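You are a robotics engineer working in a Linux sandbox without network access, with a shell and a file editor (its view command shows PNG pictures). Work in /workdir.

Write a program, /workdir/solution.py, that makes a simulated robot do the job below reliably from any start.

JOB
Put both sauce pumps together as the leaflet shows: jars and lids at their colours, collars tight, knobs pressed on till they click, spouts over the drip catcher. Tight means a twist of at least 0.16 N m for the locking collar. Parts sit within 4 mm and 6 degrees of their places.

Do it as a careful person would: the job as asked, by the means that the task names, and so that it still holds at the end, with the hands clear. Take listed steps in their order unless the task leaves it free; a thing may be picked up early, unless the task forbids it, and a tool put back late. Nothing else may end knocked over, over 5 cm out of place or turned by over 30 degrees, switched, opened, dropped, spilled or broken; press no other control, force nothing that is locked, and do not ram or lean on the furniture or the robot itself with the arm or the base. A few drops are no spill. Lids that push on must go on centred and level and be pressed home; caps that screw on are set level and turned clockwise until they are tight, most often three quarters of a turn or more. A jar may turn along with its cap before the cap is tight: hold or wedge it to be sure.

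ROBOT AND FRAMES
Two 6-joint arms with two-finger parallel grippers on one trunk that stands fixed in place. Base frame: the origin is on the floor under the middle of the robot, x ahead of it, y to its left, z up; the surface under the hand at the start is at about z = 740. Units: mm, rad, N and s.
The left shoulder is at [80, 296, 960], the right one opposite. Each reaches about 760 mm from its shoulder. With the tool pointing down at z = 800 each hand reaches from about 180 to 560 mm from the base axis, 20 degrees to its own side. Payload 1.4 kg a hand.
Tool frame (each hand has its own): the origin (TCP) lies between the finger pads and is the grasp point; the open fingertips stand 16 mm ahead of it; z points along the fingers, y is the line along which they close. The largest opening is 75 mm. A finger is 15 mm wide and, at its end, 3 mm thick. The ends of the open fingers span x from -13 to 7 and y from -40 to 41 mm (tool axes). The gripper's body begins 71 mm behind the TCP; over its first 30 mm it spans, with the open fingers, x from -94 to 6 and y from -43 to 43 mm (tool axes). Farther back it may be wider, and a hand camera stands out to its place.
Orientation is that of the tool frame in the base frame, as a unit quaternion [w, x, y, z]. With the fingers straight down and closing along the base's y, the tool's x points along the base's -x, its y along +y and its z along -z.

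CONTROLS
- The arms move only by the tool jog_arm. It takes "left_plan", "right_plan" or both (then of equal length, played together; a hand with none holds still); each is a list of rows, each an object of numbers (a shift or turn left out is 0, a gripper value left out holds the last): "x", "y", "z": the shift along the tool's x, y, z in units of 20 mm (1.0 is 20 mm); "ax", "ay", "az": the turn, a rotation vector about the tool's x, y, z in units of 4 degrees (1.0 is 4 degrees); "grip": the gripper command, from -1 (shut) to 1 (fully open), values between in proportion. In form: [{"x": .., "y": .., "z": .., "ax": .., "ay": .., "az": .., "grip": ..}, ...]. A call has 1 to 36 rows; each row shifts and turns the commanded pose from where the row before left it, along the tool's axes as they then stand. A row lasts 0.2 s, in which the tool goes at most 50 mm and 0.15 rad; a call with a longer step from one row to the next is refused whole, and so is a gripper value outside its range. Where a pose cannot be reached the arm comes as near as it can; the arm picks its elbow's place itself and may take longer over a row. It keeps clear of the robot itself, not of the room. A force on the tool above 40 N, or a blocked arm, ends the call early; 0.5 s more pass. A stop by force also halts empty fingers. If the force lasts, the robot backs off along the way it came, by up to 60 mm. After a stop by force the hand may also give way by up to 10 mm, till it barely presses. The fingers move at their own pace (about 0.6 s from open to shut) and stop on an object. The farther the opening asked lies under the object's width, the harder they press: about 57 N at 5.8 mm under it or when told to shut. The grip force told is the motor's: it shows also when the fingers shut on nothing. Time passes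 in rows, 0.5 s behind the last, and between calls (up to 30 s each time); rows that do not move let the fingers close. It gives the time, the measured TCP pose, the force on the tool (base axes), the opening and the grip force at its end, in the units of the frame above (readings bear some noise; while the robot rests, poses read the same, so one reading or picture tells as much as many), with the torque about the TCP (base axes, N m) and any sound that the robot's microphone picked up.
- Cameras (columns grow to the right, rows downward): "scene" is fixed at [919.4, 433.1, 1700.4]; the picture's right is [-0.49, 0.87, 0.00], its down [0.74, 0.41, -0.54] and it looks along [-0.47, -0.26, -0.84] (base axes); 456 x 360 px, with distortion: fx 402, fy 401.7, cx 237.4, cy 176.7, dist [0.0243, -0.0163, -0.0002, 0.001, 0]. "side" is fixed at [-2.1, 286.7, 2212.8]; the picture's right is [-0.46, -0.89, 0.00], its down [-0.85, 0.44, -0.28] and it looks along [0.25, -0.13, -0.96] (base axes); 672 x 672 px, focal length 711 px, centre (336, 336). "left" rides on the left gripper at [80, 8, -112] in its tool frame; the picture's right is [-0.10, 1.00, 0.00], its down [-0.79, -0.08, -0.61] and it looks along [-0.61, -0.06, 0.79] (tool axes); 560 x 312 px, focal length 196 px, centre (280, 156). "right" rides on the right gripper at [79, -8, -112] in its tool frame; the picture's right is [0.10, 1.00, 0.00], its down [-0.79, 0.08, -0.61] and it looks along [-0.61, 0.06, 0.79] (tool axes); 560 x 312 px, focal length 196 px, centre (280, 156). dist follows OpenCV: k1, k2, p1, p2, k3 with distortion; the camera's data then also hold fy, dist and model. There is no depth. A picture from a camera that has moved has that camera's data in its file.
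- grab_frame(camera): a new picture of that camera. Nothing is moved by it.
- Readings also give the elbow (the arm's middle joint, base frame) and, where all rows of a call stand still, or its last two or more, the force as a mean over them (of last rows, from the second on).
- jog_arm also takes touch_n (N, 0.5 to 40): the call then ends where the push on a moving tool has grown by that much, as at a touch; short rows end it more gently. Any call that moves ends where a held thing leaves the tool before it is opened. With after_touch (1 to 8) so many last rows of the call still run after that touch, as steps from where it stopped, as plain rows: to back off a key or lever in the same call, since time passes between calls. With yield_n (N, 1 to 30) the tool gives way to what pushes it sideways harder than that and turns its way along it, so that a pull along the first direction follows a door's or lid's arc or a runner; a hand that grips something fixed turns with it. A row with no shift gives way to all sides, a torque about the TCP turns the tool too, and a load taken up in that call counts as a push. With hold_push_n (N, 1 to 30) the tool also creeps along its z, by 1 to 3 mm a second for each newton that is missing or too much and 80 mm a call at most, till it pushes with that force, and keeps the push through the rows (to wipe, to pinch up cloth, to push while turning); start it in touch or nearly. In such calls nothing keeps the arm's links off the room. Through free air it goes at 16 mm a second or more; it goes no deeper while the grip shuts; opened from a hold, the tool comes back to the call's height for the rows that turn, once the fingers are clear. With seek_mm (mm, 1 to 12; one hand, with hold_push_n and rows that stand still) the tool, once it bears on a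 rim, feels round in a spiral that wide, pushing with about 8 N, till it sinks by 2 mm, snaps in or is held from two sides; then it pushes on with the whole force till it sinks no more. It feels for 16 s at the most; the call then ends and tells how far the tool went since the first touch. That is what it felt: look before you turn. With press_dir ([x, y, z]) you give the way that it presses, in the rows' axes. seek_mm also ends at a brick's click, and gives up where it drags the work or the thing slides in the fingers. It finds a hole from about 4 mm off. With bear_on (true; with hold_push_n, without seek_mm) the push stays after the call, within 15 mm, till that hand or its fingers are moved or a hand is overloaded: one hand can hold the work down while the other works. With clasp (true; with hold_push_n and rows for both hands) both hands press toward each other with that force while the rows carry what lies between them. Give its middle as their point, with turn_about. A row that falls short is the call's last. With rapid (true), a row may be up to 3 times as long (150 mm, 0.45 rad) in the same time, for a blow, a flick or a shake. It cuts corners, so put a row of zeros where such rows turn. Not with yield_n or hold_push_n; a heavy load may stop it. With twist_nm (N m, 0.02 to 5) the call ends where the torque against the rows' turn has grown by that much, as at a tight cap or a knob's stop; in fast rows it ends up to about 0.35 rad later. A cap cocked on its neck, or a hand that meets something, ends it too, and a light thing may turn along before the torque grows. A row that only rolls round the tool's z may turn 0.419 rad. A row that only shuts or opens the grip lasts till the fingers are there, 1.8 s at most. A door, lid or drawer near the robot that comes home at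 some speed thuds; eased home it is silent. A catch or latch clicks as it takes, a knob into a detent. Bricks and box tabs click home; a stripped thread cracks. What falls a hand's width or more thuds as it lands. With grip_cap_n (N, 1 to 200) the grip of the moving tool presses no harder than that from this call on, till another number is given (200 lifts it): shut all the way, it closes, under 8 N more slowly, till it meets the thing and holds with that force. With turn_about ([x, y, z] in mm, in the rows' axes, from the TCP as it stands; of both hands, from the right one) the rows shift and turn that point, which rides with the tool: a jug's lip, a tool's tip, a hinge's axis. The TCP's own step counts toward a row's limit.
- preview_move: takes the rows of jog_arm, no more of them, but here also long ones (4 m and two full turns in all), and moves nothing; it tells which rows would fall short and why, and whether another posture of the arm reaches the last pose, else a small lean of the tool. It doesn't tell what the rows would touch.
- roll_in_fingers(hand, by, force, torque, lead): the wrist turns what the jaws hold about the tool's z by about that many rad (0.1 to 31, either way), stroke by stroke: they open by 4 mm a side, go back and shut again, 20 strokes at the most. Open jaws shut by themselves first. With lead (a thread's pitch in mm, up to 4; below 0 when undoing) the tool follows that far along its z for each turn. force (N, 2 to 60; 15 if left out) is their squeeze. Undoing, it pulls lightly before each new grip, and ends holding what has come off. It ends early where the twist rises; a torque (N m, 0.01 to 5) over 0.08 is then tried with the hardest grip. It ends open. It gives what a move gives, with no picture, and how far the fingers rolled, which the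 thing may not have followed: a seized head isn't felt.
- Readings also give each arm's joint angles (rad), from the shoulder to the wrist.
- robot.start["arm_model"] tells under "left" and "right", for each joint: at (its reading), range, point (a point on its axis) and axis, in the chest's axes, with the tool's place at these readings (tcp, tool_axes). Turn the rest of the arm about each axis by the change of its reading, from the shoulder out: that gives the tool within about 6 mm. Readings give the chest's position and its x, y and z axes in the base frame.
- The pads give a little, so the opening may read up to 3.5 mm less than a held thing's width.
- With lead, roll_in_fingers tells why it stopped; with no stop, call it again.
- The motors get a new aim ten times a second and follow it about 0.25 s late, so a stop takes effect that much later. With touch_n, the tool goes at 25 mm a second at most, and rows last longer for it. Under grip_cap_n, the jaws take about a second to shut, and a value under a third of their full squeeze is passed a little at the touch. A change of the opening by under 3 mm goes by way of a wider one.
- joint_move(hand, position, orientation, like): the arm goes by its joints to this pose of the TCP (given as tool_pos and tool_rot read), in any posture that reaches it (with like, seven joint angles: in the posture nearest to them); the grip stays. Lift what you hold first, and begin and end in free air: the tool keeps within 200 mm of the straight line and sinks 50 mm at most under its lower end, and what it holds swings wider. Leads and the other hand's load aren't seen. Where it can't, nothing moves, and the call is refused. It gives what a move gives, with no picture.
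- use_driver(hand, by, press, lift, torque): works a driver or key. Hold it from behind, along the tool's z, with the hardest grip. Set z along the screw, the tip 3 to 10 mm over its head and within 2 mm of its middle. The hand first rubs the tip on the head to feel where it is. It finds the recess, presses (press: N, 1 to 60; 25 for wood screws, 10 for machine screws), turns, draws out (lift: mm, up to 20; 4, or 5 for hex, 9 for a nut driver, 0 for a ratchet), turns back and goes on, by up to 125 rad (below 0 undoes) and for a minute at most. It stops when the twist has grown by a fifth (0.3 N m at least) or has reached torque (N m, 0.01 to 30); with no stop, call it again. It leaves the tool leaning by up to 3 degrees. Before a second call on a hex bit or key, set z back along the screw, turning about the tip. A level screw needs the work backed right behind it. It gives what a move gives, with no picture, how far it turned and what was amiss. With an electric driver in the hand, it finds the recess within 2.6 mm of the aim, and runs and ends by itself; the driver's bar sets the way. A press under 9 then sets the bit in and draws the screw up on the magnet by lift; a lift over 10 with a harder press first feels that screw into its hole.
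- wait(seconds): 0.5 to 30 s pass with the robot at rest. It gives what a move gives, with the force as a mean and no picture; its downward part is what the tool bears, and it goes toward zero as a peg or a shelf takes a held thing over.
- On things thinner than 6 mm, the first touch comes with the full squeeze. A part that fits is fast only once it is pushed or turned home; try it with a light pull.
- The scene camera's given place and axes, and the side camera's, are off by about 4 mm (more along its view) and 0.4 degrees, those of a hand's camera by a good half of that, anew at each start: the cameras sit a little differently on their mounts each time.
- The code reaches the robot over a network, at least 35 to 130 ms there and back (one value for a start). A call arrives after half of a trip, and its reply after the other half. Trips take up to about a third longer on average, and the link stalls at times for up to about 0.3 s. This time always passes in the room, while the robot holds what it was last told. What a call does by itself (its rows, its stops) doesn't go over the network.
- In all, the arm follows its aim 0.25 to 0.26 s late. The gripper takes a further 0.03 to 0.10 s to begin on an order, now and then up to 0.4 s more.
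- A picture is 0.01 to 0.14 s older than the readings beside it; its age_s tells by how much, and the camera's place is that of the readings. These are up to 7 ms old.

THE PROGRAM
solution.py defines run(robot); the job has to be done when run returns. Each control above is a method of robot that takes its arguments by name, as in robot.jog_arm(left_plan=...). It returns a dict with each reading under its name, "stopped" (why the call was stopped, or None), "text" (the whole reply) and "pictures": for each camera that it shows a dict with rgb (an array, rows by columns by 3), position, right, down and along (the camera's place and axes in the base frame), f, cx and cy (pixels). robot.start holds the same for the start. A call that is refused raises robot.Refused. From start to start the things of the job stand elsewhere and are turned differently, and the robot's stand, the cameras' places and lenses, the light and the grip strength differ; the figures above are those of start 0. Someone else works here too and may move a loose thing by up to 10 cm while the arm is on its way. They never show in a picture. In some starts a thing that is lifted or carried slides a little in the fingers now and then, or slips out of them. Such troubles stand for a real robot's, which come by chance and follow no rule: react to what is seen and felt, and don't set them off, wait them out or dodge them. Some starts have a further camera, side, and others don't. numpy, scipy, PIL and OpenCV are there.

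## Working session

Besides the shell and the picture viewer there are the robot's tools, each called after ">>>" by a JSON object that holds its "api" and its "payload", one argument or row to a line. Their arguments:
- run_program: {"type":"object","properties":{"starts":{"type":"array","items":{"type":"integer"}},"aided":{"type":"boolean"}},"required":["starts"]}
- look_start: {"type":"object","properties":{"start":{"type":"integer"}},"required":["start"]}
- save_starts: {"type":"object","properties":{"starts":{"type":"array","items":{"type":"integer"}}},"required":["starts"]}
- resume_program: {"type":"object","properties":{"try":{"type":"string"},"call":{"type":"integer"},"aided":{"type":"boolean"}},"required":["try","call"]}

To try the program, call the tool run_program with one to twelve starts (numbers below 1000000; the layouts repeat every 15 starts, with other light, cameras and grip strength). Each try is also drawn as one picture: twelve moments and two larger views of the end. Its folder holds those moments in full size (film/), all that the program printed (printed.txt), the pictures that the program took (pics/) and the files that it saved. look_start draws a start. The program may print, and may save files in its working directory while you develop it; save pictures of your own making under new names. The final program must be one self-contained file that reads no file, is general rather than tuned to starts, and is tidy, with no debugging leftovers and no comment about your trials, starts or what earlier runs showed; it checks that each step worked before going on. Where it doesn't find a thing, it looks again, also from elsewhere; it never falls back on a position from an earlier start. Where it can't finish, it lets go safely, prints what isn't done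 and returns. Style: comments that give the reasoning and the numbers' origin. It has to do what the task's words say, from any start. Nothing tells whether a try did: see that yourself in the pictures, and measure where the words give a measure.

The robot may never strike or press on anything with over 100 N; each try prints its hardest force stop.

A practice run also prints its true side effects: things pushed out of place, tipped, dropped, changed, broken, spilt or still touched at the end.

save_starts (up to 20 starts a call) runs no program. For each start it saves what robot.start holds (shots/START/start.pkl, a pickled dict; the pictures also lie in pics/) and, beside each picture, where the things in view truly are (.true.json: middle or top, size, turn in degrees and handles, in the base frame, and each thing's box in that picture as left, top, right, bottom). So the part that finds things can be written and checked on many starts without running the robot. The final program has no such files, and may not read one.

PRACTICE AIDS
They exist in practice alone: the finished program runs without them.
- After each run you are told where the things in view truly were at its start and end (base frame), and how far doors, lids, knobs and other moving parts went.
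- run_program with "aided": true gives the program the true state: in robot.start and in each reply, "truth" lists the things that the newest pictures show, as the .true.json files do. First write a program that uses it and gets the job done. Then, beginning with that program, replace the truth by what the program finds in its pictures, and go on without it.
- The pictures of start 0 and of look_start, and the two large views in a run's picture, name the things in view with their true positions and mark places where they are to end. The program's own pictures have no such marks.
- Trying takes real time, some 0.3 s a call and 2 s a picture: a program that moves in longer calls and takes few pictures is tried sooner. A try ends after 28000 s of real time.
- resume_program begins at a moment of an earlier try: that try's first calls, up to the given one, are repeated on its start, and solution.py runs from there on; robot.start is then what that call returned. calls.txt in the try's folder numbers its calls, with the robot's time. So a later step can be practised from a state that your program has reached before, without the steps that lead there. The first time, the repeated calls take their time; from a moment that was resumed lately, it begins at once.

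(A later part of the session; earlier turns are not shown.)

```bash
cd /workdir; cat src/job.py src/seats.py src/grips.py src/parts.py
```

```text
# ---------------------------------------------------------------- the job

class Job(Worker):
    """Works down the leaflet. What is to be done next is always read from how things stand, so that after a mishap
    the hands are freed, the table is looked over if need be, and the work simply goes on."""

    def __init__(self, robot):
        super().__init__(robot)
        self.sited = False

    def to_do(self):
        """The leaflet's steps that are still open, as a part's name, its pump's colour and its parent, if that is in place."""
        def on(parent, name):
            return next((t for t in self.world.named(name) if parent and t.parent is parent), None)

        stand = next(iter(self.world.named('stand')), None)
        steps = [] if on(stand, 'catcher') else [('catcher', '', stand)]
        for part in ('jar', 'body', 'lid', 'ball', 'spring', 'plunger', 'collar', 'knob', 'spout'):
            for colour in ('red', 'yellow'):
                jar = on(stand, colour + ' jar')
                body = on(jar, 'body')
                name = f'{colour} {part}' if part in ('jar', 'lid') else part
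                parent = {'jar': stand, 'body': jar, 'knob': on(body, 'plunger')}.get(part, body)
                if not on(parent, name) or part == 'collar' and not on(parent, name).tight:
                    steps.append((name, colour, parent))
        return steps

    def site_stand(self, stand):
        goal, in_way = stand_site(self.world)
        if in_way:
            self.planner.kept_free = [between(stand.T, goal, k / 3) for k in range(4)]
            return self.bring(in_way[0], None)
        self.planner.kept_free = []
        if (goal != stand.T).any():
            self.draw_stand(goal)
        self.sited = True

    def advance(self):
        self.trying = None
        self.free_hands()
        if self.in_doubt:
            return self.take_stock()
        name, colour, parent = self.to_do()[0]
        ruled_out = [t for seat in self.unconfirmed if seat.parent is parent for t in seat.ruled_out]
        parts = [t for t in self.world.named(name) if t.parent in (None, parent) and t not in ruled_out]
        if not parts or not parent:
            self.in_doubt = True
            raise Trouble(f'no {name if parent else "stand"} is to be seen')
        if not self.sited:
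            return self.site_stand(parent)
        seat = seat_for(name, parent, self.world.red_side * (1 if colour == 'red' else -1))
        part = min(parts, key=lambda t: (not t.parent, np.linalg.norm((t.T - parent.T @ seat.local)[:2, 3])))
        if part.parent:
            self.screw(part)
        elif not seat.drop and seat.holds(part):  # a later look has shown that it does sit right
            seat.take(self.world, part)
        else:
            self.bring(part, seat)

    def finish(self):
        """Sets down what is still held and takes the hands clear; each of these is tried twice."""
        for act in [self.free_hands] * 2 + [lambda arm=arm: self.park(arm) for arm in self.world.arms.values()] * 2:
            try:
                act()
            except Trouble as trouble:
                print('While clearing the hands:', trouble)

    def do(self):
        mishaps = []
        for _ in range(120):
            if not self.to_do() or len(mishaps) > 20 or self.surveys > 9:
                break
            try:
                self.advance()
            except Trouble as trouble:
                note('TROUBLE', trouble)
                mishaps.append(str(trouble))
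                if self.trying:
                    self.trying[0].failures.append(self.trying[1])
                if isinstance(trouble, Lost):
                    self.world.lose(trouble.thing)
                    self.in_doubt = True
            mark(self)
        self.finish()
        if self.to_do():
            print('Not done:', ', '.join(f'{name} ({colour})' if colour else name for name, colour, _ in self.to_do()) + ';', mishaps[-1])


def run(robot):
    Job(robot).do()


# ---------------------------------------------------------------- where each part belongs

class Seat:
    """A part's place in the frame of its parent. The part is let go at the pose local, to which it comes straight
    down from entry mm higher, and ends drop mm lower. It has play mm of room to each side. In a shallow seat neither
    a picture nor the hand's height tells for sure that it is down, so it is always worked in by feel."""

    def __init__(self, parent, local, entry, play, drop=0.0, upright=False):
        self.parent, self.local, self.entry, self.play, self.drop, self.upright = parent, local, entry, play, drop, upright
        self.shallow = entry < 8 and not drop
        self.kind, self.ruled_out = None, []  # while a part may or may not be in it: its kind, and the others of that kind

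    def place(self):
        T = self.parent.T @ self.local
        return Place([T], self.entry + 15, upright=self.upright, mouth=T[:3, 3] + UP * self.entry)

    def is_down(self, miss, circled, last):
        """Whether the hand has got low enough, going by how far it is from its aim. Well inside a deep seat, a part that
        has been worked down and still seems a little high can be let go; it may have slid in the fingers."""
        if self.shallow:
            return circled and miss[2] < 4.4 and np.abs(miss[:2]).max() < 5.5
        return miss[2] < (np.clip(self.entry / 3, 5, 10) if circled and last else 5)

    def holds(self, thing):
        """Whether the part has gone home. A part that is down can be no further to the side than its play allows, so
        its height and its angles are what counts; these are held well within the 4 mm and 6 degrees asked for. Of a
        knob only its click can tell."""
        off, period = inv(self.parent.T @ self.local) @ thing.T, thing.kind.rests[0][1]
        turn = period and (math.degrees(math.atan2(off[1, 0], off[0, 0])) + period / 2) % period - period / 2
        return (np.linalg.norm(off[:2, 3]) < self.play + 4 and -6 < off[2, 3] < 3.3 and math.hypot(180 - tilt_of(off), turn) < 4.5
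                and thing.name != 'knob')

    def take(self, world, thing):
        """From now on the part counts as seated here."""
        world.tie(thing, self.parent, lifted(-self.drop) @ self.local, variances([self.play, self.play, 0.7 if self.shallow else 3.0], 1.5))
        thing.rise = self.entry + 15


def in_barrel(z):
    return frame((0, BARREL_Y, z))


def seat_for(name, parent, side):
    return {'jar': lambda: Seat(parent, frame((side * POCKET_X, POCKET_Y, POCKET_FLOOR)), 42, 1.5),
            'catcher': lambda: Seat(parent, frame((0, TRAY_Y, TRAY_FLOOR)), 6, 2.5),
            'body': lambda: Seat(parent, lifted(3), 82, 1.2),
            'lid': lambda: Seat(parent, lifted(82), 22, 0.6),
            'ball': lambda: Seat(parent, in_barrel(115.5), 0, 3.0, drop=100.5),
            'spring': lambda: Seat(parent, in_barrel(108), 18.5, 0.6, drop=60.5),
            'plunger': lambda: Seat(parent, in_barrel(70.5), 33.5, 0.4),
            'collar': lambda: Seat(parent, in_barrel(96), 62, 0.6, upright=True),
            'knob': lambda: Seat(parent, lifted(78), 11, 0.4),
            'spout': lambda: Seat(parent, frame((0, RISER_Y, 68.3)), 24, 0.4)}[name.split()[-1]]()


def stand_site(world):
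    """Where the stand is best worked on, and the parts in its way. A collar can only be screwed on with the fingers
    straight down, which the left arm manages up to 430 mm from its axis; the nearer the right arm is as well, the
    fewer small parts have to be passed over. So the stand is drawn along the gap between the mats."""
    stand = world.named('stand')[0]
    loose = [t for t in world.things if t.name not in FIXED + ('stand',) and not t.parent]
    corners = np.array([(x, y, 0) for x in (-95, 95) for y in (-93.5, 93.5)])
    rim = np.vstack([spread(corners[a], corners[b], 20) for a, b in ((0, 1), (1, 3), (3, 2), (2, 0))] + [corners])
    options = []
    for shift in np.mgrid[-250:60:10.0, -100:101:10.0, 0:1].reshape(3, -1).T:
        T = shifted(stand.T, shift)
        edge = apply(T, rim * 1.09)[:, :2]
        if shift.any() and (world.ground(edge).max() > TABLE or not world.on_table(edge, -9).all() or edge[:, 0].min() < 185):
            continue
        barrels = apply(T, [(s * POCKET_X, POCKET_Y + BARREL_Y, 0) for s in (-1, 1)])
        left, right = [np.linalg.norm((barrels - arm_base(hand))[:, :2], axis=1).max() for hand in SIDE]
        options.append(((max(left - 420, 0) / 30) ** 2 + (max(right - 450, 0) / 150) ** 2 + 0.5 * shift.any(), T))
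    best = (np.inf,)
    for cost, T in sorted(options, key=lambda o: o[0]):
        if cost < best[0]:
            way = [between(stand.T, T, part) for part in (0.2, 0.4, 0.6, 0.8, 1)]
            near = [t for t in loose if np.linalg.norm(t.T[:2, 3] - way[2][:2, 3]) < 400 and (T != stand.T).any()]
            room = {t: min(STAND.distance(apply(inv(U) @ t.T, t.kind.cloud[::4])).min() for U in way) for t in near}
            now = {t: STAND.distance(apply(inv(stand.T) @ t.T, t.kind.cloud[::4])).min() for t in near}
            in_way = [t for t in near if room[t] < min(22, now[t] - 1)]
            best = min(best, (cost + 0.7 * len(in_way), T, in_way), key=lambda o: o[0])
    return best[1:]


# ---------------------------------------------------------------- how each part can be held

X_AXIS, Y_AXIS = np.eye(3)[:2]
PITCHES = np.arange(-22, 22) * 90 / 11  # these steps take in 33 degrees, the most that the hand can lean at table level
# Where on the pads a part may lie, as x, z and a cost: low parts can only be had by the tips, or by one corner.
DEEP, MIDWAY = [(-3, 2, 0)], [(-3, 5, 0), (-2, 9, 0.15), (-8, 9, 0.25)]
BY_TIPS = [(-2, 9, 0), (-2, 11, 0.15), (-8, 9.5, 0.2), (2, 11, 0.25), (-8, 11, 0.4), (3, 12.3, 0.7)]


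def hold(point, axis, width, pads, spare=18.0, cost=0.0):
    """Grips that close along the axis on the point, coming from all round; they open by spare mm over the width."""
    start = unit(np.cross(axis, Y_AXIS)) if abs(axis[2]) > 0.9 else -UP
    for y in (np.array(axis, float), -np.array(axis, float)):
        for angle in PITCHES:
            z = rot(y * math.radians(angle)) @ start
            for x, depth, extra in pads:
                T = frame(point, np.array([np.cross(y, z), y, z]).T) @ frame((-x, 0, -depth))
                yield T, width, min(width + spare, 75.0), cost + extra


def spins(step=20):
    return [frame(R=rot_z(a)) for a in range(0, 360, step)]


class Grips:
    """The grips of a kind in which the hand touches the part with its pads alone, as tool poses in the part's frame,
    and the turns after which the part is as it was."""

    def __init__(self, name, turns, *holds):
        shape, rests, usable = KINDS[name].shape, [rest for rest, _ in KINDS[name].rests + KINDS[name].falls], []
        ups = np.array([(rest @ turn)[2, :3] for rest in [LEVEL] + rests for turn in turns])
        for T, width, opening, cost in (grip for grips in holds for grip in grips):
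            if (ups @ T[:3, 2]).min() > -0.2:
                continue  # it would come from below, however the part lies
            shut, wide = hand_points(width), hand_points(opening)
            points = np.vstack([shut - [0, 0, 0, 0.8]] + [wide - [0, 0, back, 0] for back in (0, 12, 30)])
            p = apply(T, points[:, :3])
            near = np.linalg.norm(p - shape.middle, axis=1) < shape.radius + points[:, 3]
            if (shape.distance(p[near]) >= points[near, 3]).all():
                usable.append((T, width, opening, cost))
        self.tools, self.widths, self.openings, self.costs = map(np.array, zip(*usable))
        self.turns = np.array(turns)
        # Which of them can take the part from level ground, or leave it there.
        heights = np.array([(rest @ turn)[2] for rest in rests for turn in turns]) @ self.tools
        self.grounded = ((heights[..., :3] @ HAND_CORNERS[:, :3].T + heights[..., 3:] - HAND_CORNERS[:, 3]).min(2) > -2).any(1)


def all_grips():
    grips = {
        'stand': Grips('stand', [LEVEL], *[hold((0, y, 39), X_AXIS, 43.4, DEEP, cost=abs(y - 20) / 40) for y in (20, 0, 45)]),
        # In its tray the catcher is too close to the stand's wall for a finger, so it is pinched by its own wall.
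        'catcher': Grips('catcher', spins(180), hold((0, 0, 11), Y_AXIS, 49.6, BY_TIPS[:3], 22),
                         *[hold((x, -23.8, 15), Y_AXIS, 2.0, BY_TIPS[:3], 16, 0.1 + abs(x) / 100) for x in (0, -40, 40)],
                         hold((78.8, 0, 15), X_AXIS, 2.0, BY_TIPS[:3], 16, 0.8)),
        'body': Grips('body', [LEVEL], *[hold((0, y, z), rot_z(a)[:, 0], width, MIDWAY[:1], 22, cost) for a in range(0, 180, 15)
                                         for y, z, width, cost in ((BARREL_Y, 97, 29.6, 0), (RISER_Y, 82, 19, 0.6))]),
        'plunger': Grips('plunger', spins(), hold((0, 0, 74), Y_AXIS, 9.8, MIDWAY[:1], 22),
                         *[hold((0, 0, z), Y_AXIS, 9.8, BY_TIPS, 22, 0.5) for z in (28, 56, 76)]),
        # A ball has one way of being held; it is the ball that may be turned any way.
        'ball': Grips('ball', [spin @ frame(R=rot_y(a)) for spin in spins(10) for a in PITCHES[17:30]],
                      [grip for grip in hold((0, 0, 0), Y_AXIS, 13.8, BY_TIPS, 16) if grip[0][2, 2] < -0.999 and grip[0][1, 1] > 0]),
        'spring': Grips('spring', [spin @ flip for spin in spins() for flip in (LEVEL, frame(R=rot_x(180)))],
                        [grip for grip in hold((0, 0, 12), Y_AXIS, 20.2, MIDWAY) if grip[0][2, 2] < 0.01 and grip[0][1, 1] > 0]),
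        # A collar is screwed on by a roll about the tool's own axis.
        'collar': Grips('collar', spins(), hold((0, 0, 10.5), X_AXIS, 39.6, [(0, 8.5, 0), (-8, 9, 0.2), (2, 11, 0.4)])),
        'knob': Grips('knob', spins(), hold((0, 0, 18), X_AXIS, 30.4, MIDWAY + BY_TIPS[3:5]), hold((0, 0, 5), X_AXIS, 18, BY_TIPS, 16, 1.0)),
        # A spout lies on its side, and leans by 5 degrees on its flange. It is put in from above by its top tube, with
        # the hand leaning away from the knob, and to one side so that the nozzle does not hide the inlet from the camera.
        'spout': Grips('spout', [LEVEL], *[hold((0, 0, z), rot_z(a) @ Y_AXIS, width, BY_TIPS[:4], 16, cost + abs(a) / 20)
                                           for z, width, cost in ((11, 10.8, 0), (6, 10.8, 0.3), (26, 18, 0.8)) for a in (0, -12, 12)],
                       *[hold((0, y, 62), rot_y(a) @ UP, 11.8, BY_TIPS[1:], 18, 0.5) for y in (-27, -35, -43) for a in (-5, 5)],
                       [(frame((0, -26, 62), rot_y(side) @ rot_x(back) @ rot_z(90) @ DOWN) @ frame((3, 0, -4)), 11.8, 34, 0)
                        for side in (-25, 25) for back in (10, 17, 25, 33)])}
    jar = Grips('red jar', spins(180), *[hold((0, y, 71), X_AXIS, 53.4, DEEP, 20, abs(y) / 60) for y in (0, -25, 25)],
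                *[hold((x, 0, 76), X_AXIS, 2.4, MIDWAY[:1], 20, 2.0) for x in (-25.5, 25.5)],
                *[hold((0, y, 76), Y_AXIS, 2.4, MIDWAY[:1], 20, 2.4) for y in (-50.5, 50.5)],
                # For a jar that has fallen over; on its side it is too wide for the jaws, so an end wall is pinched.
                *[hold((x, y, 80), Y_AXIS, 2.4, BY_TIPS[:1], 20, 3.0) for x in (-12, -5, 5, 12) for y in (-50.5, 50.5)],
                *[hold((0, y, 45), X_AXIS, 53.4, DEEP, 20, 3.0) for y in (-32, 32)])
    lid = Grips('red lid', [LEVEL], *[hold((0, y, 4.7), X_AXIS, 56, BY_TIPS[1:] + [(-2, 12.5, 0.3)], 17, abs(y) / 50) for y in (0, -15, 15)])
    return {**grips, 'red jar': jar, 'yellow jar': jar, 'red lid': lid, 'yellow lid': lid}


# ---------------------------------------------------------------- the parts

# Sizes were measured in close pictures. Each part's frame has its origin under its middle, z up, y to the back.
TABLE, MAT = 740.0, 8.0
POCKET_X, POCKET_Y, POCKET_FLOOR = 50.2, 31.3, 10.0
TRAY_Y, TRAY_FLOOR = -61.0, 7.0
BARREL_Y, RISER_Y = 20.0, -28.0


def outline_of(corners):
    return list(zip(corners, corners[1:] + corners[:1]))


STAND = Shape([prism(0, 31.55, 95, 61.95, 0, 52), prism(0, -61.95, 95, 31.55, 0, 13)],
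              [prism(s * POCKET_X, POCKET_Y, 28.5, 53.4, POCKET_FLOOR, 52) for s in (-1, 1)]
              + [prism(0, TRAY_Y, 82.5, 27.3, TRAY_FLOOR, 13)], step=3.1,
              lines=[line for s in (-1, 1) for line in outline_of(
                  [(s * x, -30.4, z) for x, z in ((20, 32.5), (80, 32.5), (80, 48), (20, 48))])])
JAR = Shape([prism(0, 0, 26.7, 51.7, 0, 85, 6.5)], [prism(0, 0, 24.3, 49.3, 3, 85, 5)], step=2.6)
LID = Shape([prism(0, 0, 28, 53, 0.5, 9)], [disc(0, BARREL_Y, 15.7, 0.5, 9), disc(0, RISER_Y, 10.1, 0.5, 9)], step=2.1)
BODY = Shape([prism(0, 0, 23, 48, 0, 7.3, 8), disc(0, BARREL_Y, 14.8, 7.3, 104), disc(0, RISER_Y, 9.5, 7.3, 92.3)],
             [disc(0, BARREL_Y, 10.8, 10, 104), disc(0, RISER_Y, 5.8, 60, 92.3)], step=2.1)
CATCHER = Shape([prism(0, 0, 79.8, 24.8, 0, 18, 7)], [prism(0, 0, 77.8, 22.8, 2, 18, 6)], step=2.6)
CATCHER.rows = CATCHER.rows[CATCHER.rows[:, 2] != 2]  # its floor rounds into its walls, so no edge shows there
PLUNGER = Shape([disc(0, 0, 10.4, 0, 16), disc(0, 0, 4.9, 16, 89)], step=2.1)
BALL = Shape([], bars=[((0, 0, 0), (0, 0, 0), 6.9)], ball=6.9)
SPRING = Shape([disc(0, 0, 10.1, -22.2, 22.2)], step=1.6, slack=0.4,
               core=(np.array([(x, y, z) for x in (-7, 7) for y in (-7, 7) for z in np.linspace(-22, 22, 20)]), np.ones((80, 3)) / 3 ** 0.5))
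COLLAR = Shape([disc(0, 0, 19.9, 0, 18.7)], [disc(0, 0, 5.7, 15.5, 18.7), disc(0, 0, 15.5, 0, 15.5)], step=1.6)
KNOB = Shape([disc(0, 0, 9, 0, 13.5), disc(0, 0, 15.2, 13.5, 22.3)], step=1.6)
SPOUT_AXIS = np.array([(0, 0, 0), (0, 0, 34)] + [(0, -14 + 14 * math.cos(a), 48 + 14 * math.sin(a)) for a in np.linspace(0, math.pi / 2, 4)]
                      + [(0, -57 - 8 * math.sin(a), 54 + 8 * math.cos(a)) for a in np.linspace(0, math.pi / 2, 3)] + [(0, -65, 42)])
SPOUT_LEGS = list(zip(SPOUT_AXIS, SPOUT_AXIS[1:]))
SPOUT = Shape([disc(0, 0, 5.4, 0, 24), disc(0, 0, 9, 24, 28), disc(0, 0, 5.9, 28, 34), disc(0, -65, 5.9, 42, 54)],
              bars=[(a, b, 5.9) for a, b in SPOUT_LEGS[1:-1]], step=1.6,
              tube=(np.vstack([spread(a, b, 1.0) for a, b in SPOUT_LEGS]),
                    np.array([unit(b - a) for a, b in SPOUT_LEGS for _ in spread(a, b, 1.0)]), 5.7))
PLUNGER_HOLDERS = [(-116.7, 105.6), (-46.7, 105.6)]
SPOUT_HOLDERS = [(42.7, 116.6), (114.4, 116.6)]
# In the small mat's frame: the table as far as it is free, as left, right, front and back. It stands in a corner of
# the room, and a tray of cloths stands on its right end.
FREE_TABLE = (-887, 283, -199, 605)
SURROUNDINGS = np.array([prism(-1387, 0, 500, 2000, -800, 2000), prism(0, 1105, 2000, 500, -800, 2000), prism(483, -20, 200, 205, -800, 80)])
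FOOT_PLATE = Shape([prism(-140, 0, 302, 435, 780, 859)], step=100.0)  # the robot's own; it can hide the table's near edge
LID_RAILS = [(105.5, -74.8), (105.5, 68.3)]
SMALL_MAT = Shape([prism(0, 0, 150, 150, 0, MAT)] + [disc(x, y, 14.4, MAT, 18.7) for x, y in PLUNGER_HOLDERS]
                  + [disc(x, -40, 6.7, MAT, 19.5) for x in (-116.4, -56.4)]
                  + [disc(x, y, 10, MAT, 33) for x, y in SPOUT_HOLDERS],
                  [disc(x, y, 5.8, 10, 33) for x, y in SPOUT_HOLDERS]
                  + [disc(x, y, 10.9, MAT, 18.7) for x, y in PLUNGER_HOLDERS], step=4.1)
LID_MAT = Shape([prism(0, 0, 150, 150, 0, MAT)]
                + [prism(x, y + s * 42.5, 36, 4, MAT, 19.5) for x, y in LID_RAILS for s in (-1, 1)], step=4.1)
LEAFLET = Shape([prism(0, 0, 210, 149.5, -2, 0)], step=8.0,
                lines=[((x, -142.5, 0), (x, 119.5, 0)) for x in (-101, 0, 101)] + [((-202, y, 0), (202, y, 0)) for y in (-55.5, 32, 119.5)])


class Kind:
    """What is known of a kind of part: how many there are, its tint, the poses in which it usually rests on level
    ground, and those in which it may land after a fall. With each pose goes the turn about the vertical after which
    it looks the same (0 if it is round)."""

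    def __init__(self, name, count, shape, tint, rests, falls=(), round_=False, step=4.0, least_score=0.38):
        self.name, self.count, self.shape, self.tint, self.rests, self.round = name, count, shape, tint, rests, round_
        self.cloud, self.step = shape.surface(step), step
        self.least_score = least_score  # the share of its edges that a picture has to show
        self.falls = [(lifted(-(self.cloud @ R[2]).min(), R), period) for R, period in falls]
        self.holders = {'plunger': PLUNGER_HOLDERS, 'spout': SPOUT_HOLDERS}.get(name, [])
        self.set_down = rests[:2 if name in ('spring', 'spout') else 1]
        # A spout that is held upright can't be laid flat; it is leant over as far as the hand goes, and let fall the rest.
        self.topples = [(lifted(5.5, rot_y(s * 58)), 360) for s in (-1, 1)] if name == 'spout' else []


def lifted(z, R=None):
    return frame((0, 0, z), R)


LEVEL, UPSIDE_DOWN = np.eye(4), rot_y(180)
FIXED = ('small mat', 'lid mat', 'leaflet')
KINDS = {k.name: k for k in [
    Kind('small mat', 1, SMALL_MAT, 'green', [(LEVEL, 360)]),
    Kind('lid mat', 1, LID_MAT, 'green', [(LEVEL, 360)]),
    Kind('leaflet', 1, LEAFLET, 'grey', [(lifted(142, rot_x(66)), 360)], step=10.0, least_score=0.3),
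    *[Kind(colour + ' jar', 1, JAR, colour, [(LEVEL, 180)], [(rot_y(90), 360), (rot_x(90), 360)], least_score=0.3)
      for colour in ('red', 'yellow')],
    *[Kind(colour + ' lid', 1, LID, colour, [(LEVEL, 360), (lifted(12), 360)]) for colour in ('red', 'yellow')],
    Kind('stand', 1, STAND, 'grey', [(LEVEL, 360)]),
    Kind('catcher', 1, CATCHER, 'dark', [(LEVEL, 180)], least_score=0.35),
    Kind('body', 2, BODY, 'grey', [(LEVEL, 360)], [(R, 360) for R in (rot_y(95), rot_y(-95), rot_x(97), rot_x(-98))], step=3.0),
    Kind('collar', 2, COLLAR, 'dark', [(LEVEL, 0)], [(UPSIDE_DOWN, 0), (rot_y(90), 360)], True, 3.0),
    Kind('knob', 2, KNOB, 'dark', [(LEVEL, 0)], [(UPSIDE_DOWN, 0), (rot_y(90), 360), (rot_y(65), 360)], True, 3.0),
    Kind('plunger', 2, PLUNGER, 'grey', [(LEVEL, 0)], [(rot_y(94.3), 360)], True, 3.0),
    Kind('spout', 2, SPOUT, 'grey', [(lifted(10.8, rot_y(s * 95)), 360) for s in (-1, 1)], step=3.0, least_score=0.35),
    Kind('spring', 2, SPRING, 'grey', [(lifted(22.5), 0), (lifted(10.4, rot_y(90)), 180)], (), True, 3.0, 0.32),
    Kind('ball', 2, BALL, 'grey', [(lifted(7), 0)], (), True, 3.0, 0.32)]}
```

```bash
cd /workdir; cat src/world.py src/arm.py
```

```text
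# ---------------------------------------------------------------- where things are

LIFT = 22.0  # mm by which a part is lifted off the ground, and out of the plungers' holders, before it is carried off


class Thing(Node):
    """A part in the room. While it is held, its pose is kept in the frame of that hand's tool."""

    def __init__(self, kind, T):
        super().__init__(T)
        self.kind, self.shape, self.name = kind, kind.shape, kind.name
        self.holder = None
        self.parent = None  # the part that it sits in or on, once it is in its place
        self.lost = False  # it was not where it should be; till the next survey it still counts as an obstacle there
        self.rise = LIFT  # mm that it must go straight up to come free
        self.turned, self.tight = 0.0, False  # degrees by which it has been screwed on, and whether that is enough

    def pose(self):
        return self.T if self.holder is None else self.holder.pose() @ self.T


def own_axes(T, covariance):
    """A covariance given along the room's axes, along the axes of T."""
    A = adjoint(frame(R=T[:3, :3].T))
    return A @ covariance @ A.T


class World:
    """The arms, the things and the latest pictures, all tied together in one filter."""

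    def __init__(self, robot):
        self.robot, self.filter = robot, Filter()
        self.arms = {hand: Arm(robot, hand) for hand in SIDE}
        self.things, self.pictures = [], []
        self.red_side = None  # the sign of the red pocket's x in the stand's frame
        self.misses = []  # the kinds and places of things that were not there when a hand came for them
        for arm in self.arms.values():
            self.filter.put(arm, [], np.diag(ARM_SPREAD ** 2))
            self.filter.put(arm.mount, [], variances([2.3, 2.3, 3.0], 0.15))
            self.fit_mount(arm, Picture(robot.start['pictures'][arm.hand]))

    def other(self, arm):
        return next(a for a in self.arms.values() if a is not arm)

    def fit_mount(self, arm, picture):
        """The wide open fingers show where the camera sits."""
        fit = Fit([(picture, np.eye(4), [])], Fingers(arm.width), *self.filter.relation(arm.mount, ORIGIN))
        if fit.score > 0.55:
            self.filter.observe(arm.mount, ORIGIN, fit.T, fit.information, fit.pull)

    def tool_error(self, arm):
        """The terms of the tool pose's error. The wobble is forgotten as the arm leaves the posture it was seen in."""
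        kept = np.ones(len(ARM_SPREAD))
        kept[WOBBLE] = math.exp(-np.linalg.norm(arm.q - arm.last_q) / 0.8)
        arm.error, arm.last_q = arm.error * kept, arm.q
        self.filter.put(arm, [(arm, np.diag(kept))], np.diag((1 - kept ** 2) * ARM_SPREAD ** 2))
        return arm.sensitivity()

    def look(self, arm):
        picture = Picture(self.robot.grab_frame(camera=arm.hand)['pictures'][arm.hand])
        error = adjoint(inv(arm.mount.T)) @ self.tool_error(arm)
        picture.T, picture.arm = arm.pose() @ arm.mount.T, arm
        picture.covered = hand_mask(picture, arm.mount.T, arm.width)
        self.filter.put(picture, [(arm, error), (arm.mount, np.eye(6))], variances(0.15, 0.03))
        self.pictures.append(picture)
        return picture

    def forget_pictures(self):
        while self.pictures:
            self.filter.drop(self.pictures.pop())

    def add(self, kind, T, covariance):
        thing = Thing(kind, T)
        self.things.append(thing)
        self.filter.put(thing, [], covariance)
        return thing

    def remove(self, thing):
        self.things.remove(thing)
        self.filter.drop(thing)

    def put(self, thing, T, covariance, holder=None):
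        """Starts afresh on a thing's pose: in the room, or in the frame of the holder's tool."""
        if thing.holder:
            thing.holder.held = None
        thing.T, thing.holder, thing.parent = T, holder, None
        if holder:
            holder.held = thing
        self.filter.put(thing, [], self.spinless(thing.kind, covariance))

    def offer(self, thing):
        """A part that is held out at rest counts as a thing in the room, as well known as the hand that holds it."""
        arm = thing.holder
        error = adjoint(inv(thing.T)) @ self.tool_error(arm)
        thing.T, thing.holder = thing.pose(), None
        self.filter.put(thing, [(thing, np.eye(6)), (arm, error)], variances(0, 0))

    def lose(self, thing):
        self.misses.append((thing.kind, apply(thing.T, thing.shape.middle)))
        thing.lost = not thing.parent and len(self.family(thing)) == 1

    def move(self, thing, T, covariance):
        """The thing has been found at another place, with all that rides on it."""
        change = T @ inv(thing.T)
        for member in self.family(thing):
            member.T = change @ member.T
        self.loosen(thing, covariance)

    def tie(self, thing, parent, local, play):
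        """The thing has that pose in its parent's frame, but for the play."""
        self.put(thing, parent.T @ local, play)
        self.filter.put(thing, [(parent, adjoint(inv(local)))], self.spinless(thing.kind, play))
        thing.parent = parent

    def family(self, thing):
        """The thing and all that rides on it."""
        return [thing] + [t for child in self.things if child.parent is thing for t in self.family(child)]

    def loosen(self, thing, covariance):
        """The thing may have shifted by so much, and what rides on it along with it."""
        shove = Node(thing.T)
        self.filter.put(shove, [], self.spinless(thing.kind, covariance))
        for member in self.family(thing):
            self.filter.put(member, [(member, np.eye(6)), (shove, adjoint(inv(member.T) @ thing.T))], variances(0, 0))
        self.filter.drop(shove)

    def named(self, name):
        return [thing for thing in self.things if thing.name == name]

    def in_camera(self, picture, thing):
        return inv(picture.arm.mount.T) @ thing.T if thing.holder is picture.arm else inv(picture.T) @ thing.pose()

    def in_the_way(self, picture, shape, T, but=None):
        """The shapes and poses of the things that may hide a shape at T, all in the picture's frame."""
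        middle, others = apply(T, shape.middle), [(FOOT_PLATE, inv(picture.T))] if picture.T[0, 3] < 170 else []
        for other in self.things:
            U = self.in_camera(picture, other)
            if other is not but and bar_distance(apply(U, [other.shape.middle]), (0, 0, 0), middle, other.shape.radius)[0] < shape.radius:
                others.append((other.shape, U))
        return others

    def fit(self, picture, thing):
        """A held part that has slid down by some 5 mm would still fit along its upright edges, so that is tried as well."""
        T, covariance = self.filter.relation(picture.arm.mount if thing.holder else picture, thing)
        views = [(picture, np.eye(4), self.in_the_way(picture, thing.shape, T, thing))]
        fit = Fit(views, thing.shape, T, covariance)
        if thing.holder and fit.count > 40:
            slide = np.r_[5 * thing.pose()[2, :3], 0, 0, 0]
            slid = Fit(views, thing.shape, T, covariance + np.outer(slide, slide))
            if slid.score > fit.score + 0.06:
                note('SLID', fit.score, slid.score)
                self.loosen(thing, np.outer(slide, slide))
                return slid
        return fit

    def accept(self, picture, thing, fit):
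        self.filter.observe(picture.arm.mount if thing.holder else picture, thing, fit.T, fit.information, fit.pull)

    def study(self, picture, things=None):
        """Fits the things, the largest first, and takes in the good fits. Gives each thing's fit."""
        fits = {}
        for thing in sorted(self.things if things is None else things, key=lambda t: -t.shape.radius):
            if thing.holder in (None, picture.arm):
                fit = fits[thing] = self.fit(picture, thing)
                fit.good = fit.count > 20 and fit.score > thing.kind.least_score and fit.surprise < 5
                if fit.good:
                    self.accept(picture, thing, fit)
        return fits

    def mats(self):
        return [thing for thing in self.things if thing.kind.tint == 'green']

    def ground(self, xy):
        """Height of the table or mat at each of the places."""
        z = np.full(len(xy), TABLE)
        for mat in self.mats():
            z[np.abs((xy - mat.T[:2, 3]) @ mat.T[:2, :2]).max(1) < 150] = TABLE + MAT
        return z

    def on_table(self, xy, margin):
        mat, (left, right, front, back) = self.mats()[0].T, FREE_TABLE
        local = (xy - mat[:2, 3]) @ mat[:2, :2]
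        return ((local > [left + margin, front + margin]) & (local < [right - margin, back - margin])).all(-1)

    def underside(self, kind, T):
        """The ground's heights under the part's lowest points."""
        p = apply(T, kind.cloud)
        return self.ground(p[p[:, 2] < p[:, 2].min() + 6, :2])

    def over_stand(self, kind, T):
        return kind.name != 'stand' and any(np.abs(apply(inv(stand.T) @ T, kind.shape.middle)[:2]).max() < 93 for stand in self.named('stand'))

    def grounded(self, kind, T):
        """A scanned pose, moved up or down if it has come to lie over other ground."""
        lowest = apply(T, kind.cloud)[:, 2].min()
        if lowest > TABLE + MAT + 3 or self.over_stand(kind, T):
            return T
        return shifted(T, UP * (self.underside(kind, T).mean() - lowest))

    def resting(self, kind, T, mm, deg):
        """Covariance of a resting part's pose. It is level, unless it lies across the edge of a mat or on the stand."""
        ground = np.hstack([self.underside(kind, shifted(T, (x, y, 0))) for x in (-mm, mm) for y in (-mm, mm)])
        rise, lean = (0.3, 0.15) if np.ptp(ground) == 0 and not self.over_stand(kind, T) else (0.7 * mm, deg)
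        if kind.name == 'spout':
            rise, lean = max(rise, 1.0), max(lean, 2.0)
        middle = frame(apply(T, kind.shape.middle))
        A = adjoint(inv(T) @ middle)
        return self.spinless(kind, A @ variances([mm, mm, rise], [lean, lean, deg]) @ A.T)

    @staticmethod
    def spinless(kind, covariance):
        """A round part's turn about its axis can't be seen and does not matter, so it is held fixed."""
        free = np.array([1, 1, 1, kind.name != 'ball', kind.name != 'ball', not kind.round], float)
        return covariance * np.outer(free, free) + variances(0.01, 0.01)


# ---------------------------------------------------------------- moving an arm

# A joint comes to rest short of its command by this much (rad), when moved down and up: its friction.
LAG = np.array([[-4, -13, -11, -6, -7, -5], [4, 13, 6, 7.5, 7, 6]]) / 1000
LEVER = np.array([400, 450, 330, 240, 170, 60])  # mm that the tool and its load move for one rad of each joint

# Why the true tool is not where it is read, as (usual value, spread); all are refined from the pictures.
OFFSET, FLEX, PLAY, BASE, WOBBLE = slice(0, 6), slice(6, 12), slice(12, 18), slice(18, 24), slice(24, 30)
ARM_USUAL = np.concatenate([np.radians([0, 0, -0.5, 0.7, 0, 0]),  # joint zeros
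                            np.radians([0, 0.05, 0.22, 0.55, 0.3, 0.3]),  # give under gravity, per N m
                            np.radians([-0.17, -0.03, 0, -0.03, -0.08, 0]),  # play, taken up against the motor
                            np.zeros(12)])  # the arm's foot, and a rest that changes with the posture
ARM_SPREAD = np.concatenate([np.radians([1.0, 1.0, 1.5, 2.0, 1.3, 1.5]), np.radians([0.01, 0.05, 0.2, 0.4, 0.5, 0.4]),
                             np.radians([0.05, 0.04, 0.05, 0.06, 0.06, 0.06]),
                             [3, 3, 3, 0.004, 0.004, 0.004], [0.9, 0.9, 0.9, 0.003, 0.003, 0.003]])


class Trouble(Exception):
    """A step did not go as planned; the caller looks again and tries anew."""


class Lost(Trouble):
    """A thing is not where it was thought to be."""

    def __init__(self, thing, message=None):
        super().__init__(message or f'the {thing.name} was lost from sight')
        self.thing = thing


class Arm:
    """One arm. Poses that go in and out are true ones; the readings' error and the joints' lag are made up for here."""

    def __init__(self, robot, hand):
        self.robot, self.hand = robot, hand
        self.error = ARM_USUAL.copy()
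        self.lag = np.zeros(6)  # command less reading
        self.usual = LAG.copy()  # the lags that this arm has shown of late; they change with posture and load
        self.aim, self.sure = None, False  # the commanded pose, and whether it is known for certain
        self.held, self.gripped = None, 0.0  # the part in the hand, and the jaws' width when they took it
        self.heard, self.parked, self.bumped, self.failures = set(), False, False, []
        self.take(robot.start)
        self.mount = Node(inv(self.read) @ camera_pose(robot.start['pictures'][hand]))  # where the camera sits on the hand
        self.last_q = self.q  # the posture for which the wobble was last known

    def correct(self, step):
        self.error = self.error + step

    def take(self, reply):
        self.reply = reply
        self.width = float(reply[self.hand + '_grip_width'])
        self.force = np.array(reply[self.hand + '_contact_force'], float)
        self.read = frame(reply[self.hand + '_tool_pos'], quat_to_matrix(reply[self.hand + '_tool_rot']))
        self.q = inverse(self.hand, self.read)
        self.heard.update(sound for sound in ('snap', 'click', 'thud') if sound in str(reply.get('heard')))
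        if 'now the measured one' in (reply.get('stopped') or ''):
            self.aim = self.read
        if self.aim is not None:
            self.lag = inverse(self.hand, self.aim) - self.q

    def joint_terms(self, q, lag):
        return np.hstack([np.eye(6), np.diag(gravity_torque(self.hand, q)), np.diag(np.tanh(lag / 0.003))])

    def foot(self):
        base = frame(arm_base(self.hand))
        return nudge(base, self.error[BASE]) @ inv(base)

    def pose(self):
        """Where the tool truly is."""
        q = self.q + self.joint_terms(self.q, self.lag) @ self.error[:18]
        return self.foot() @ nudge(forward(self.hand, q)[0], self.error[WOBBLE])

    def sensitivity(self):
        """How pose() changes with each term of the error."""
        return np.hstack([tool_jacobian(self.hand, self.q) @ self.joint_terms(self.q, self.lag),
                          adjoint(inv(self.read) @ frame(arm_base(self.hand))), np.eye(6)])

    def joints_for(self, T):
        """The joint readings at which the tool truly has the pose T, but for the joints' play."""
        true = inverse(self.hand, inv(self.foot()) @ T @ inv(nudge(np.eye(4), self.error[WOBBLE])))
        q = true - self.joint_terms(true, np.zeros(6)) @ self.error[:18]
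        return true - self.joint_terms(q, np.zeros(6)) @ self.error[:18]

    def joint_room(self, tools):
        """As joint_room, for true poses; the readings' error is taken to be as in the present posture."""
        return joint_room(inverse(self.hand, tools) - self.joint_terms(self.q, np.zeros(6)) @ self.error[:18])

    def awkwardness(self, tools):
        """A cost that grows as the joints near their stops; endless where the poses are out of reach."""
        room = self.joint_room(tools)
        return np.where(room < 0.03, np.inf, 14 * np.maximum(0.3 - room, 0) ** 2)

    def dislike(self, tools):
        """A cost for poses like those in which something has failed, so that the next try is made another way."""
        return sum(1.0 * (np.abs((tools - T)[..., :3, :] / [0.25, 0.25, 0.25, 20]).max((-1, -2)) < 1) for T in self.failures)

    def command(self, q):
        """The pose to command for these joint readings, kept short of the stops and of the stretched elbow."""
        return forward(self.hand, np.clip(q, Q_LOW + [0.012, 0.012, FORE_BEND + 0.12, 0.012, 0.012, 0.012], Q_HIGH - 0.012))[0]

    def play(self, lag):
        return self.error[PLAY] * np.tanh(lag / 0.003)

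    def jog(self, rows, **options):
        try:
            self.take(self.robot.jog_arm(**{self.hand + '_plan': rows}, **options))
        except self.robot.Refused as refusal:
            self.lose_aim()
            raise Trouble(f'a move of the {self.hand} arm was refused: {refusal}')
        return self.reply['stopped']

    def usual_aim(self):
        return self.command(self.q + np.clip(self.lag, *self.usual))

    def lose_aim(self):
        """After a call in which the robot chose its own way, the commanded pose can only be guessed."""
        self.aim, self.sure = self.usual_aim(), False

    def resync(self):
        """Makes the commanded pose known again; for free air only. If that is refused, the guess has to do for now."""
        self.aim = self.usual_aim()
        try:
            self.take(self.robot.joint_move(hand=self.hand, position=[float(v) for v in self.aim[:3, 3]],
                                            orientation=[float(v) for v in matrix_to_quat(self.aim[:3, :3])]))
        except self.robot.Refused:
            return
        self.sure = True

    def rows_to(self, commands):
        """Rows that lead the commanded pose through the given ones, within the limits of 50 mm and 0.15 rad a row."""
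        rows = []
        for T in commands:
            whole = gap(self.aim, T)
            n = max(1, math.ceil(max(np.linalg.norm(whole[:3]) / 49, np.linalg.norm(whole[3:]) / 0.148)))
            for k in range(n):
                step = gap(self.aim, T) / (n - k)
                self.aim = nudge(self.aim, step)
                rows.append(dict(zip(('x', 'y', 'z', 'ax', 'ay', 'az'),
                                     map(float, np.concatenate([step[:3] / 20, np.degrees(step[3:]) / 4])))))
        return rows

    def twist(self):
        """The torque (N m) that meets a clockwise turn, as seen from above."""
        return float(self.reply[self.hand + '_torque'][2])

    def run(self, rows, **options):
        for first in range(0, len(rows), 36):
            stopped = self.jog(rows[first:first + 36], **options)
            if stopped and options:
                return stopped
            if stopped or any('out of reach' in key and key.startswith(self.hand) for key in self.reply):
                self.lose_aim()
                self.bumped = bool(stopped)
                raise Trouble(f'the {self.hand} arm was stopped: {stopped or "out of reach"}')

    def follow(self, path, opening=None, still=0, share=1.0, touching=False, **options):
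        """Goes through true tool poses, one to a row. Each command leads by the lag that its joint will have; a joint
        is not turned back for less than 0.3 mm. The lags that show at the end of a free move are learnt."""
        lag = np.clip(self.lag, *(self.usual + [[-0.004], [0.004]]))
        middle, first = self.usual.mean(0), self.q
        at, sense, commands = self.q + self.play(self.lag), np.sign(lag - middle), []
        for T in path:
            way = self.joints_for(T) - at
            moving = np.abs(way) * LEVER > np.where(way * sense > 0, 0.1, 0.3)
            at, sense = at + way * moving, np.where(moving, np.sign(way), sense)
            lag = np.where(moving, middle + share * sense * (self.usual[1] - middle), lag)
            commands.append(self.command(at + lag - self.play(lag)))
        rows = self.rows_to(commands) + [{'x': 0.0} for _ in range(still)]
        if opening is not None:
            rows[0]['grip'] = float(opening / 37.5 - 1)
        stopped = self.run(rows, **options)
        if still and not touching:
            surplus = self.lag - np.where(sense > 0, self.usual[1], self.usual[0])
            news = np.clip(surplus, -0.012, 0.012) * ((np.abs(self.q - first) > 0.004) | (surplus * sense > 0))
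            self.usual = np.clip(self.usual + news * np.where([sense < 0, sense > 0], 0.45, 0.2), LAG - 0.018, LAG + 0.018)
        return stopped

    def go(self, *stops, pace=20.0, still=1, touching=False):
        """Straight lines through true poses, at about pace mm a row."""
        path = []
        for A, B in zip((self.pose(),) + stops, stops):
            n = max(1, math.ceil(length(gap(A, B)) / pace))
            path += [between(A, B, (k + 1) / n) for k in range(n)]
        self.follow(path, still=still, touching=touching)

    def miss(self, T, point=(0, 0, 0)):
        """How far (room axes) a point of the tool is from where it would be at the pose T."""
        return apply(self.pose(), point) - apply(T, point)

    def settle(self, T, within, point=(0, 0, 0), tries=4):
        """Creeps up on the pose T till the point (tool axes) is within so many mm along each of the room's axes.
        Reversals are made a little short, since a joint is easy to move on, and hard to take back."""
        for _ in range(tries):
            if np.linalg.norm(self.miss(T, point) / within) < 1 and np.linalg.norm(gap(self.pose(), T)[3:]) < 0.015:
                return
            self.follow([T], share=0.8, still=2)

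    def feel_round(self, shift, widest):
        """Leads the command round a level spiral, 6 mm (about 2.5 N) below where the tool rests. The soft arm follows
        it by a few millimetres, and what it holds drops into any hole that it passes over."""
        middle = shifted(self.command(self.q + self.usual.mean(0)), shift - 6 * UP)
        spiral = [shifted(middle, radius * rot_z(32 * k)[:, 0]) for k, radius in enumerate(np.linspace(widest - 5, widest, 34))]
        self.run(self.rows_to(spiral + [middle] * 2))

    def press(self, point, depth, sounds=frozenset()):
        """Pushes straight down, by 3 mm of command (about 1.2 N) at a time, and tells whether one of the sounds ended
        it. A leaning arm swerves under load, so the point of the tool is steered back. Ends with the load taken off."""
        start = self.pose()
        for _ in range(0, depth, 3):
            if self.heard & sounds:
                break
            self.run(self.rows_to([shifted(self.aim, -3 * UP - 0.8 * self.miss(start, point) * [1, 1, 0])] * 2))
            note('press', self.miss(start, point), self.force, self.heard)
        self.follow([self.pose()], still=1, touching=True)
        return bool(self.heard & sounds)

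    def empty(self):
        return self.width < 0.4 * self.gripped

    def set_grip(self, opening, squeeze=200):
        self.jog([{'grip': float(opening / 37.5 - 1)}], grip_cap_n=squeeze)
```

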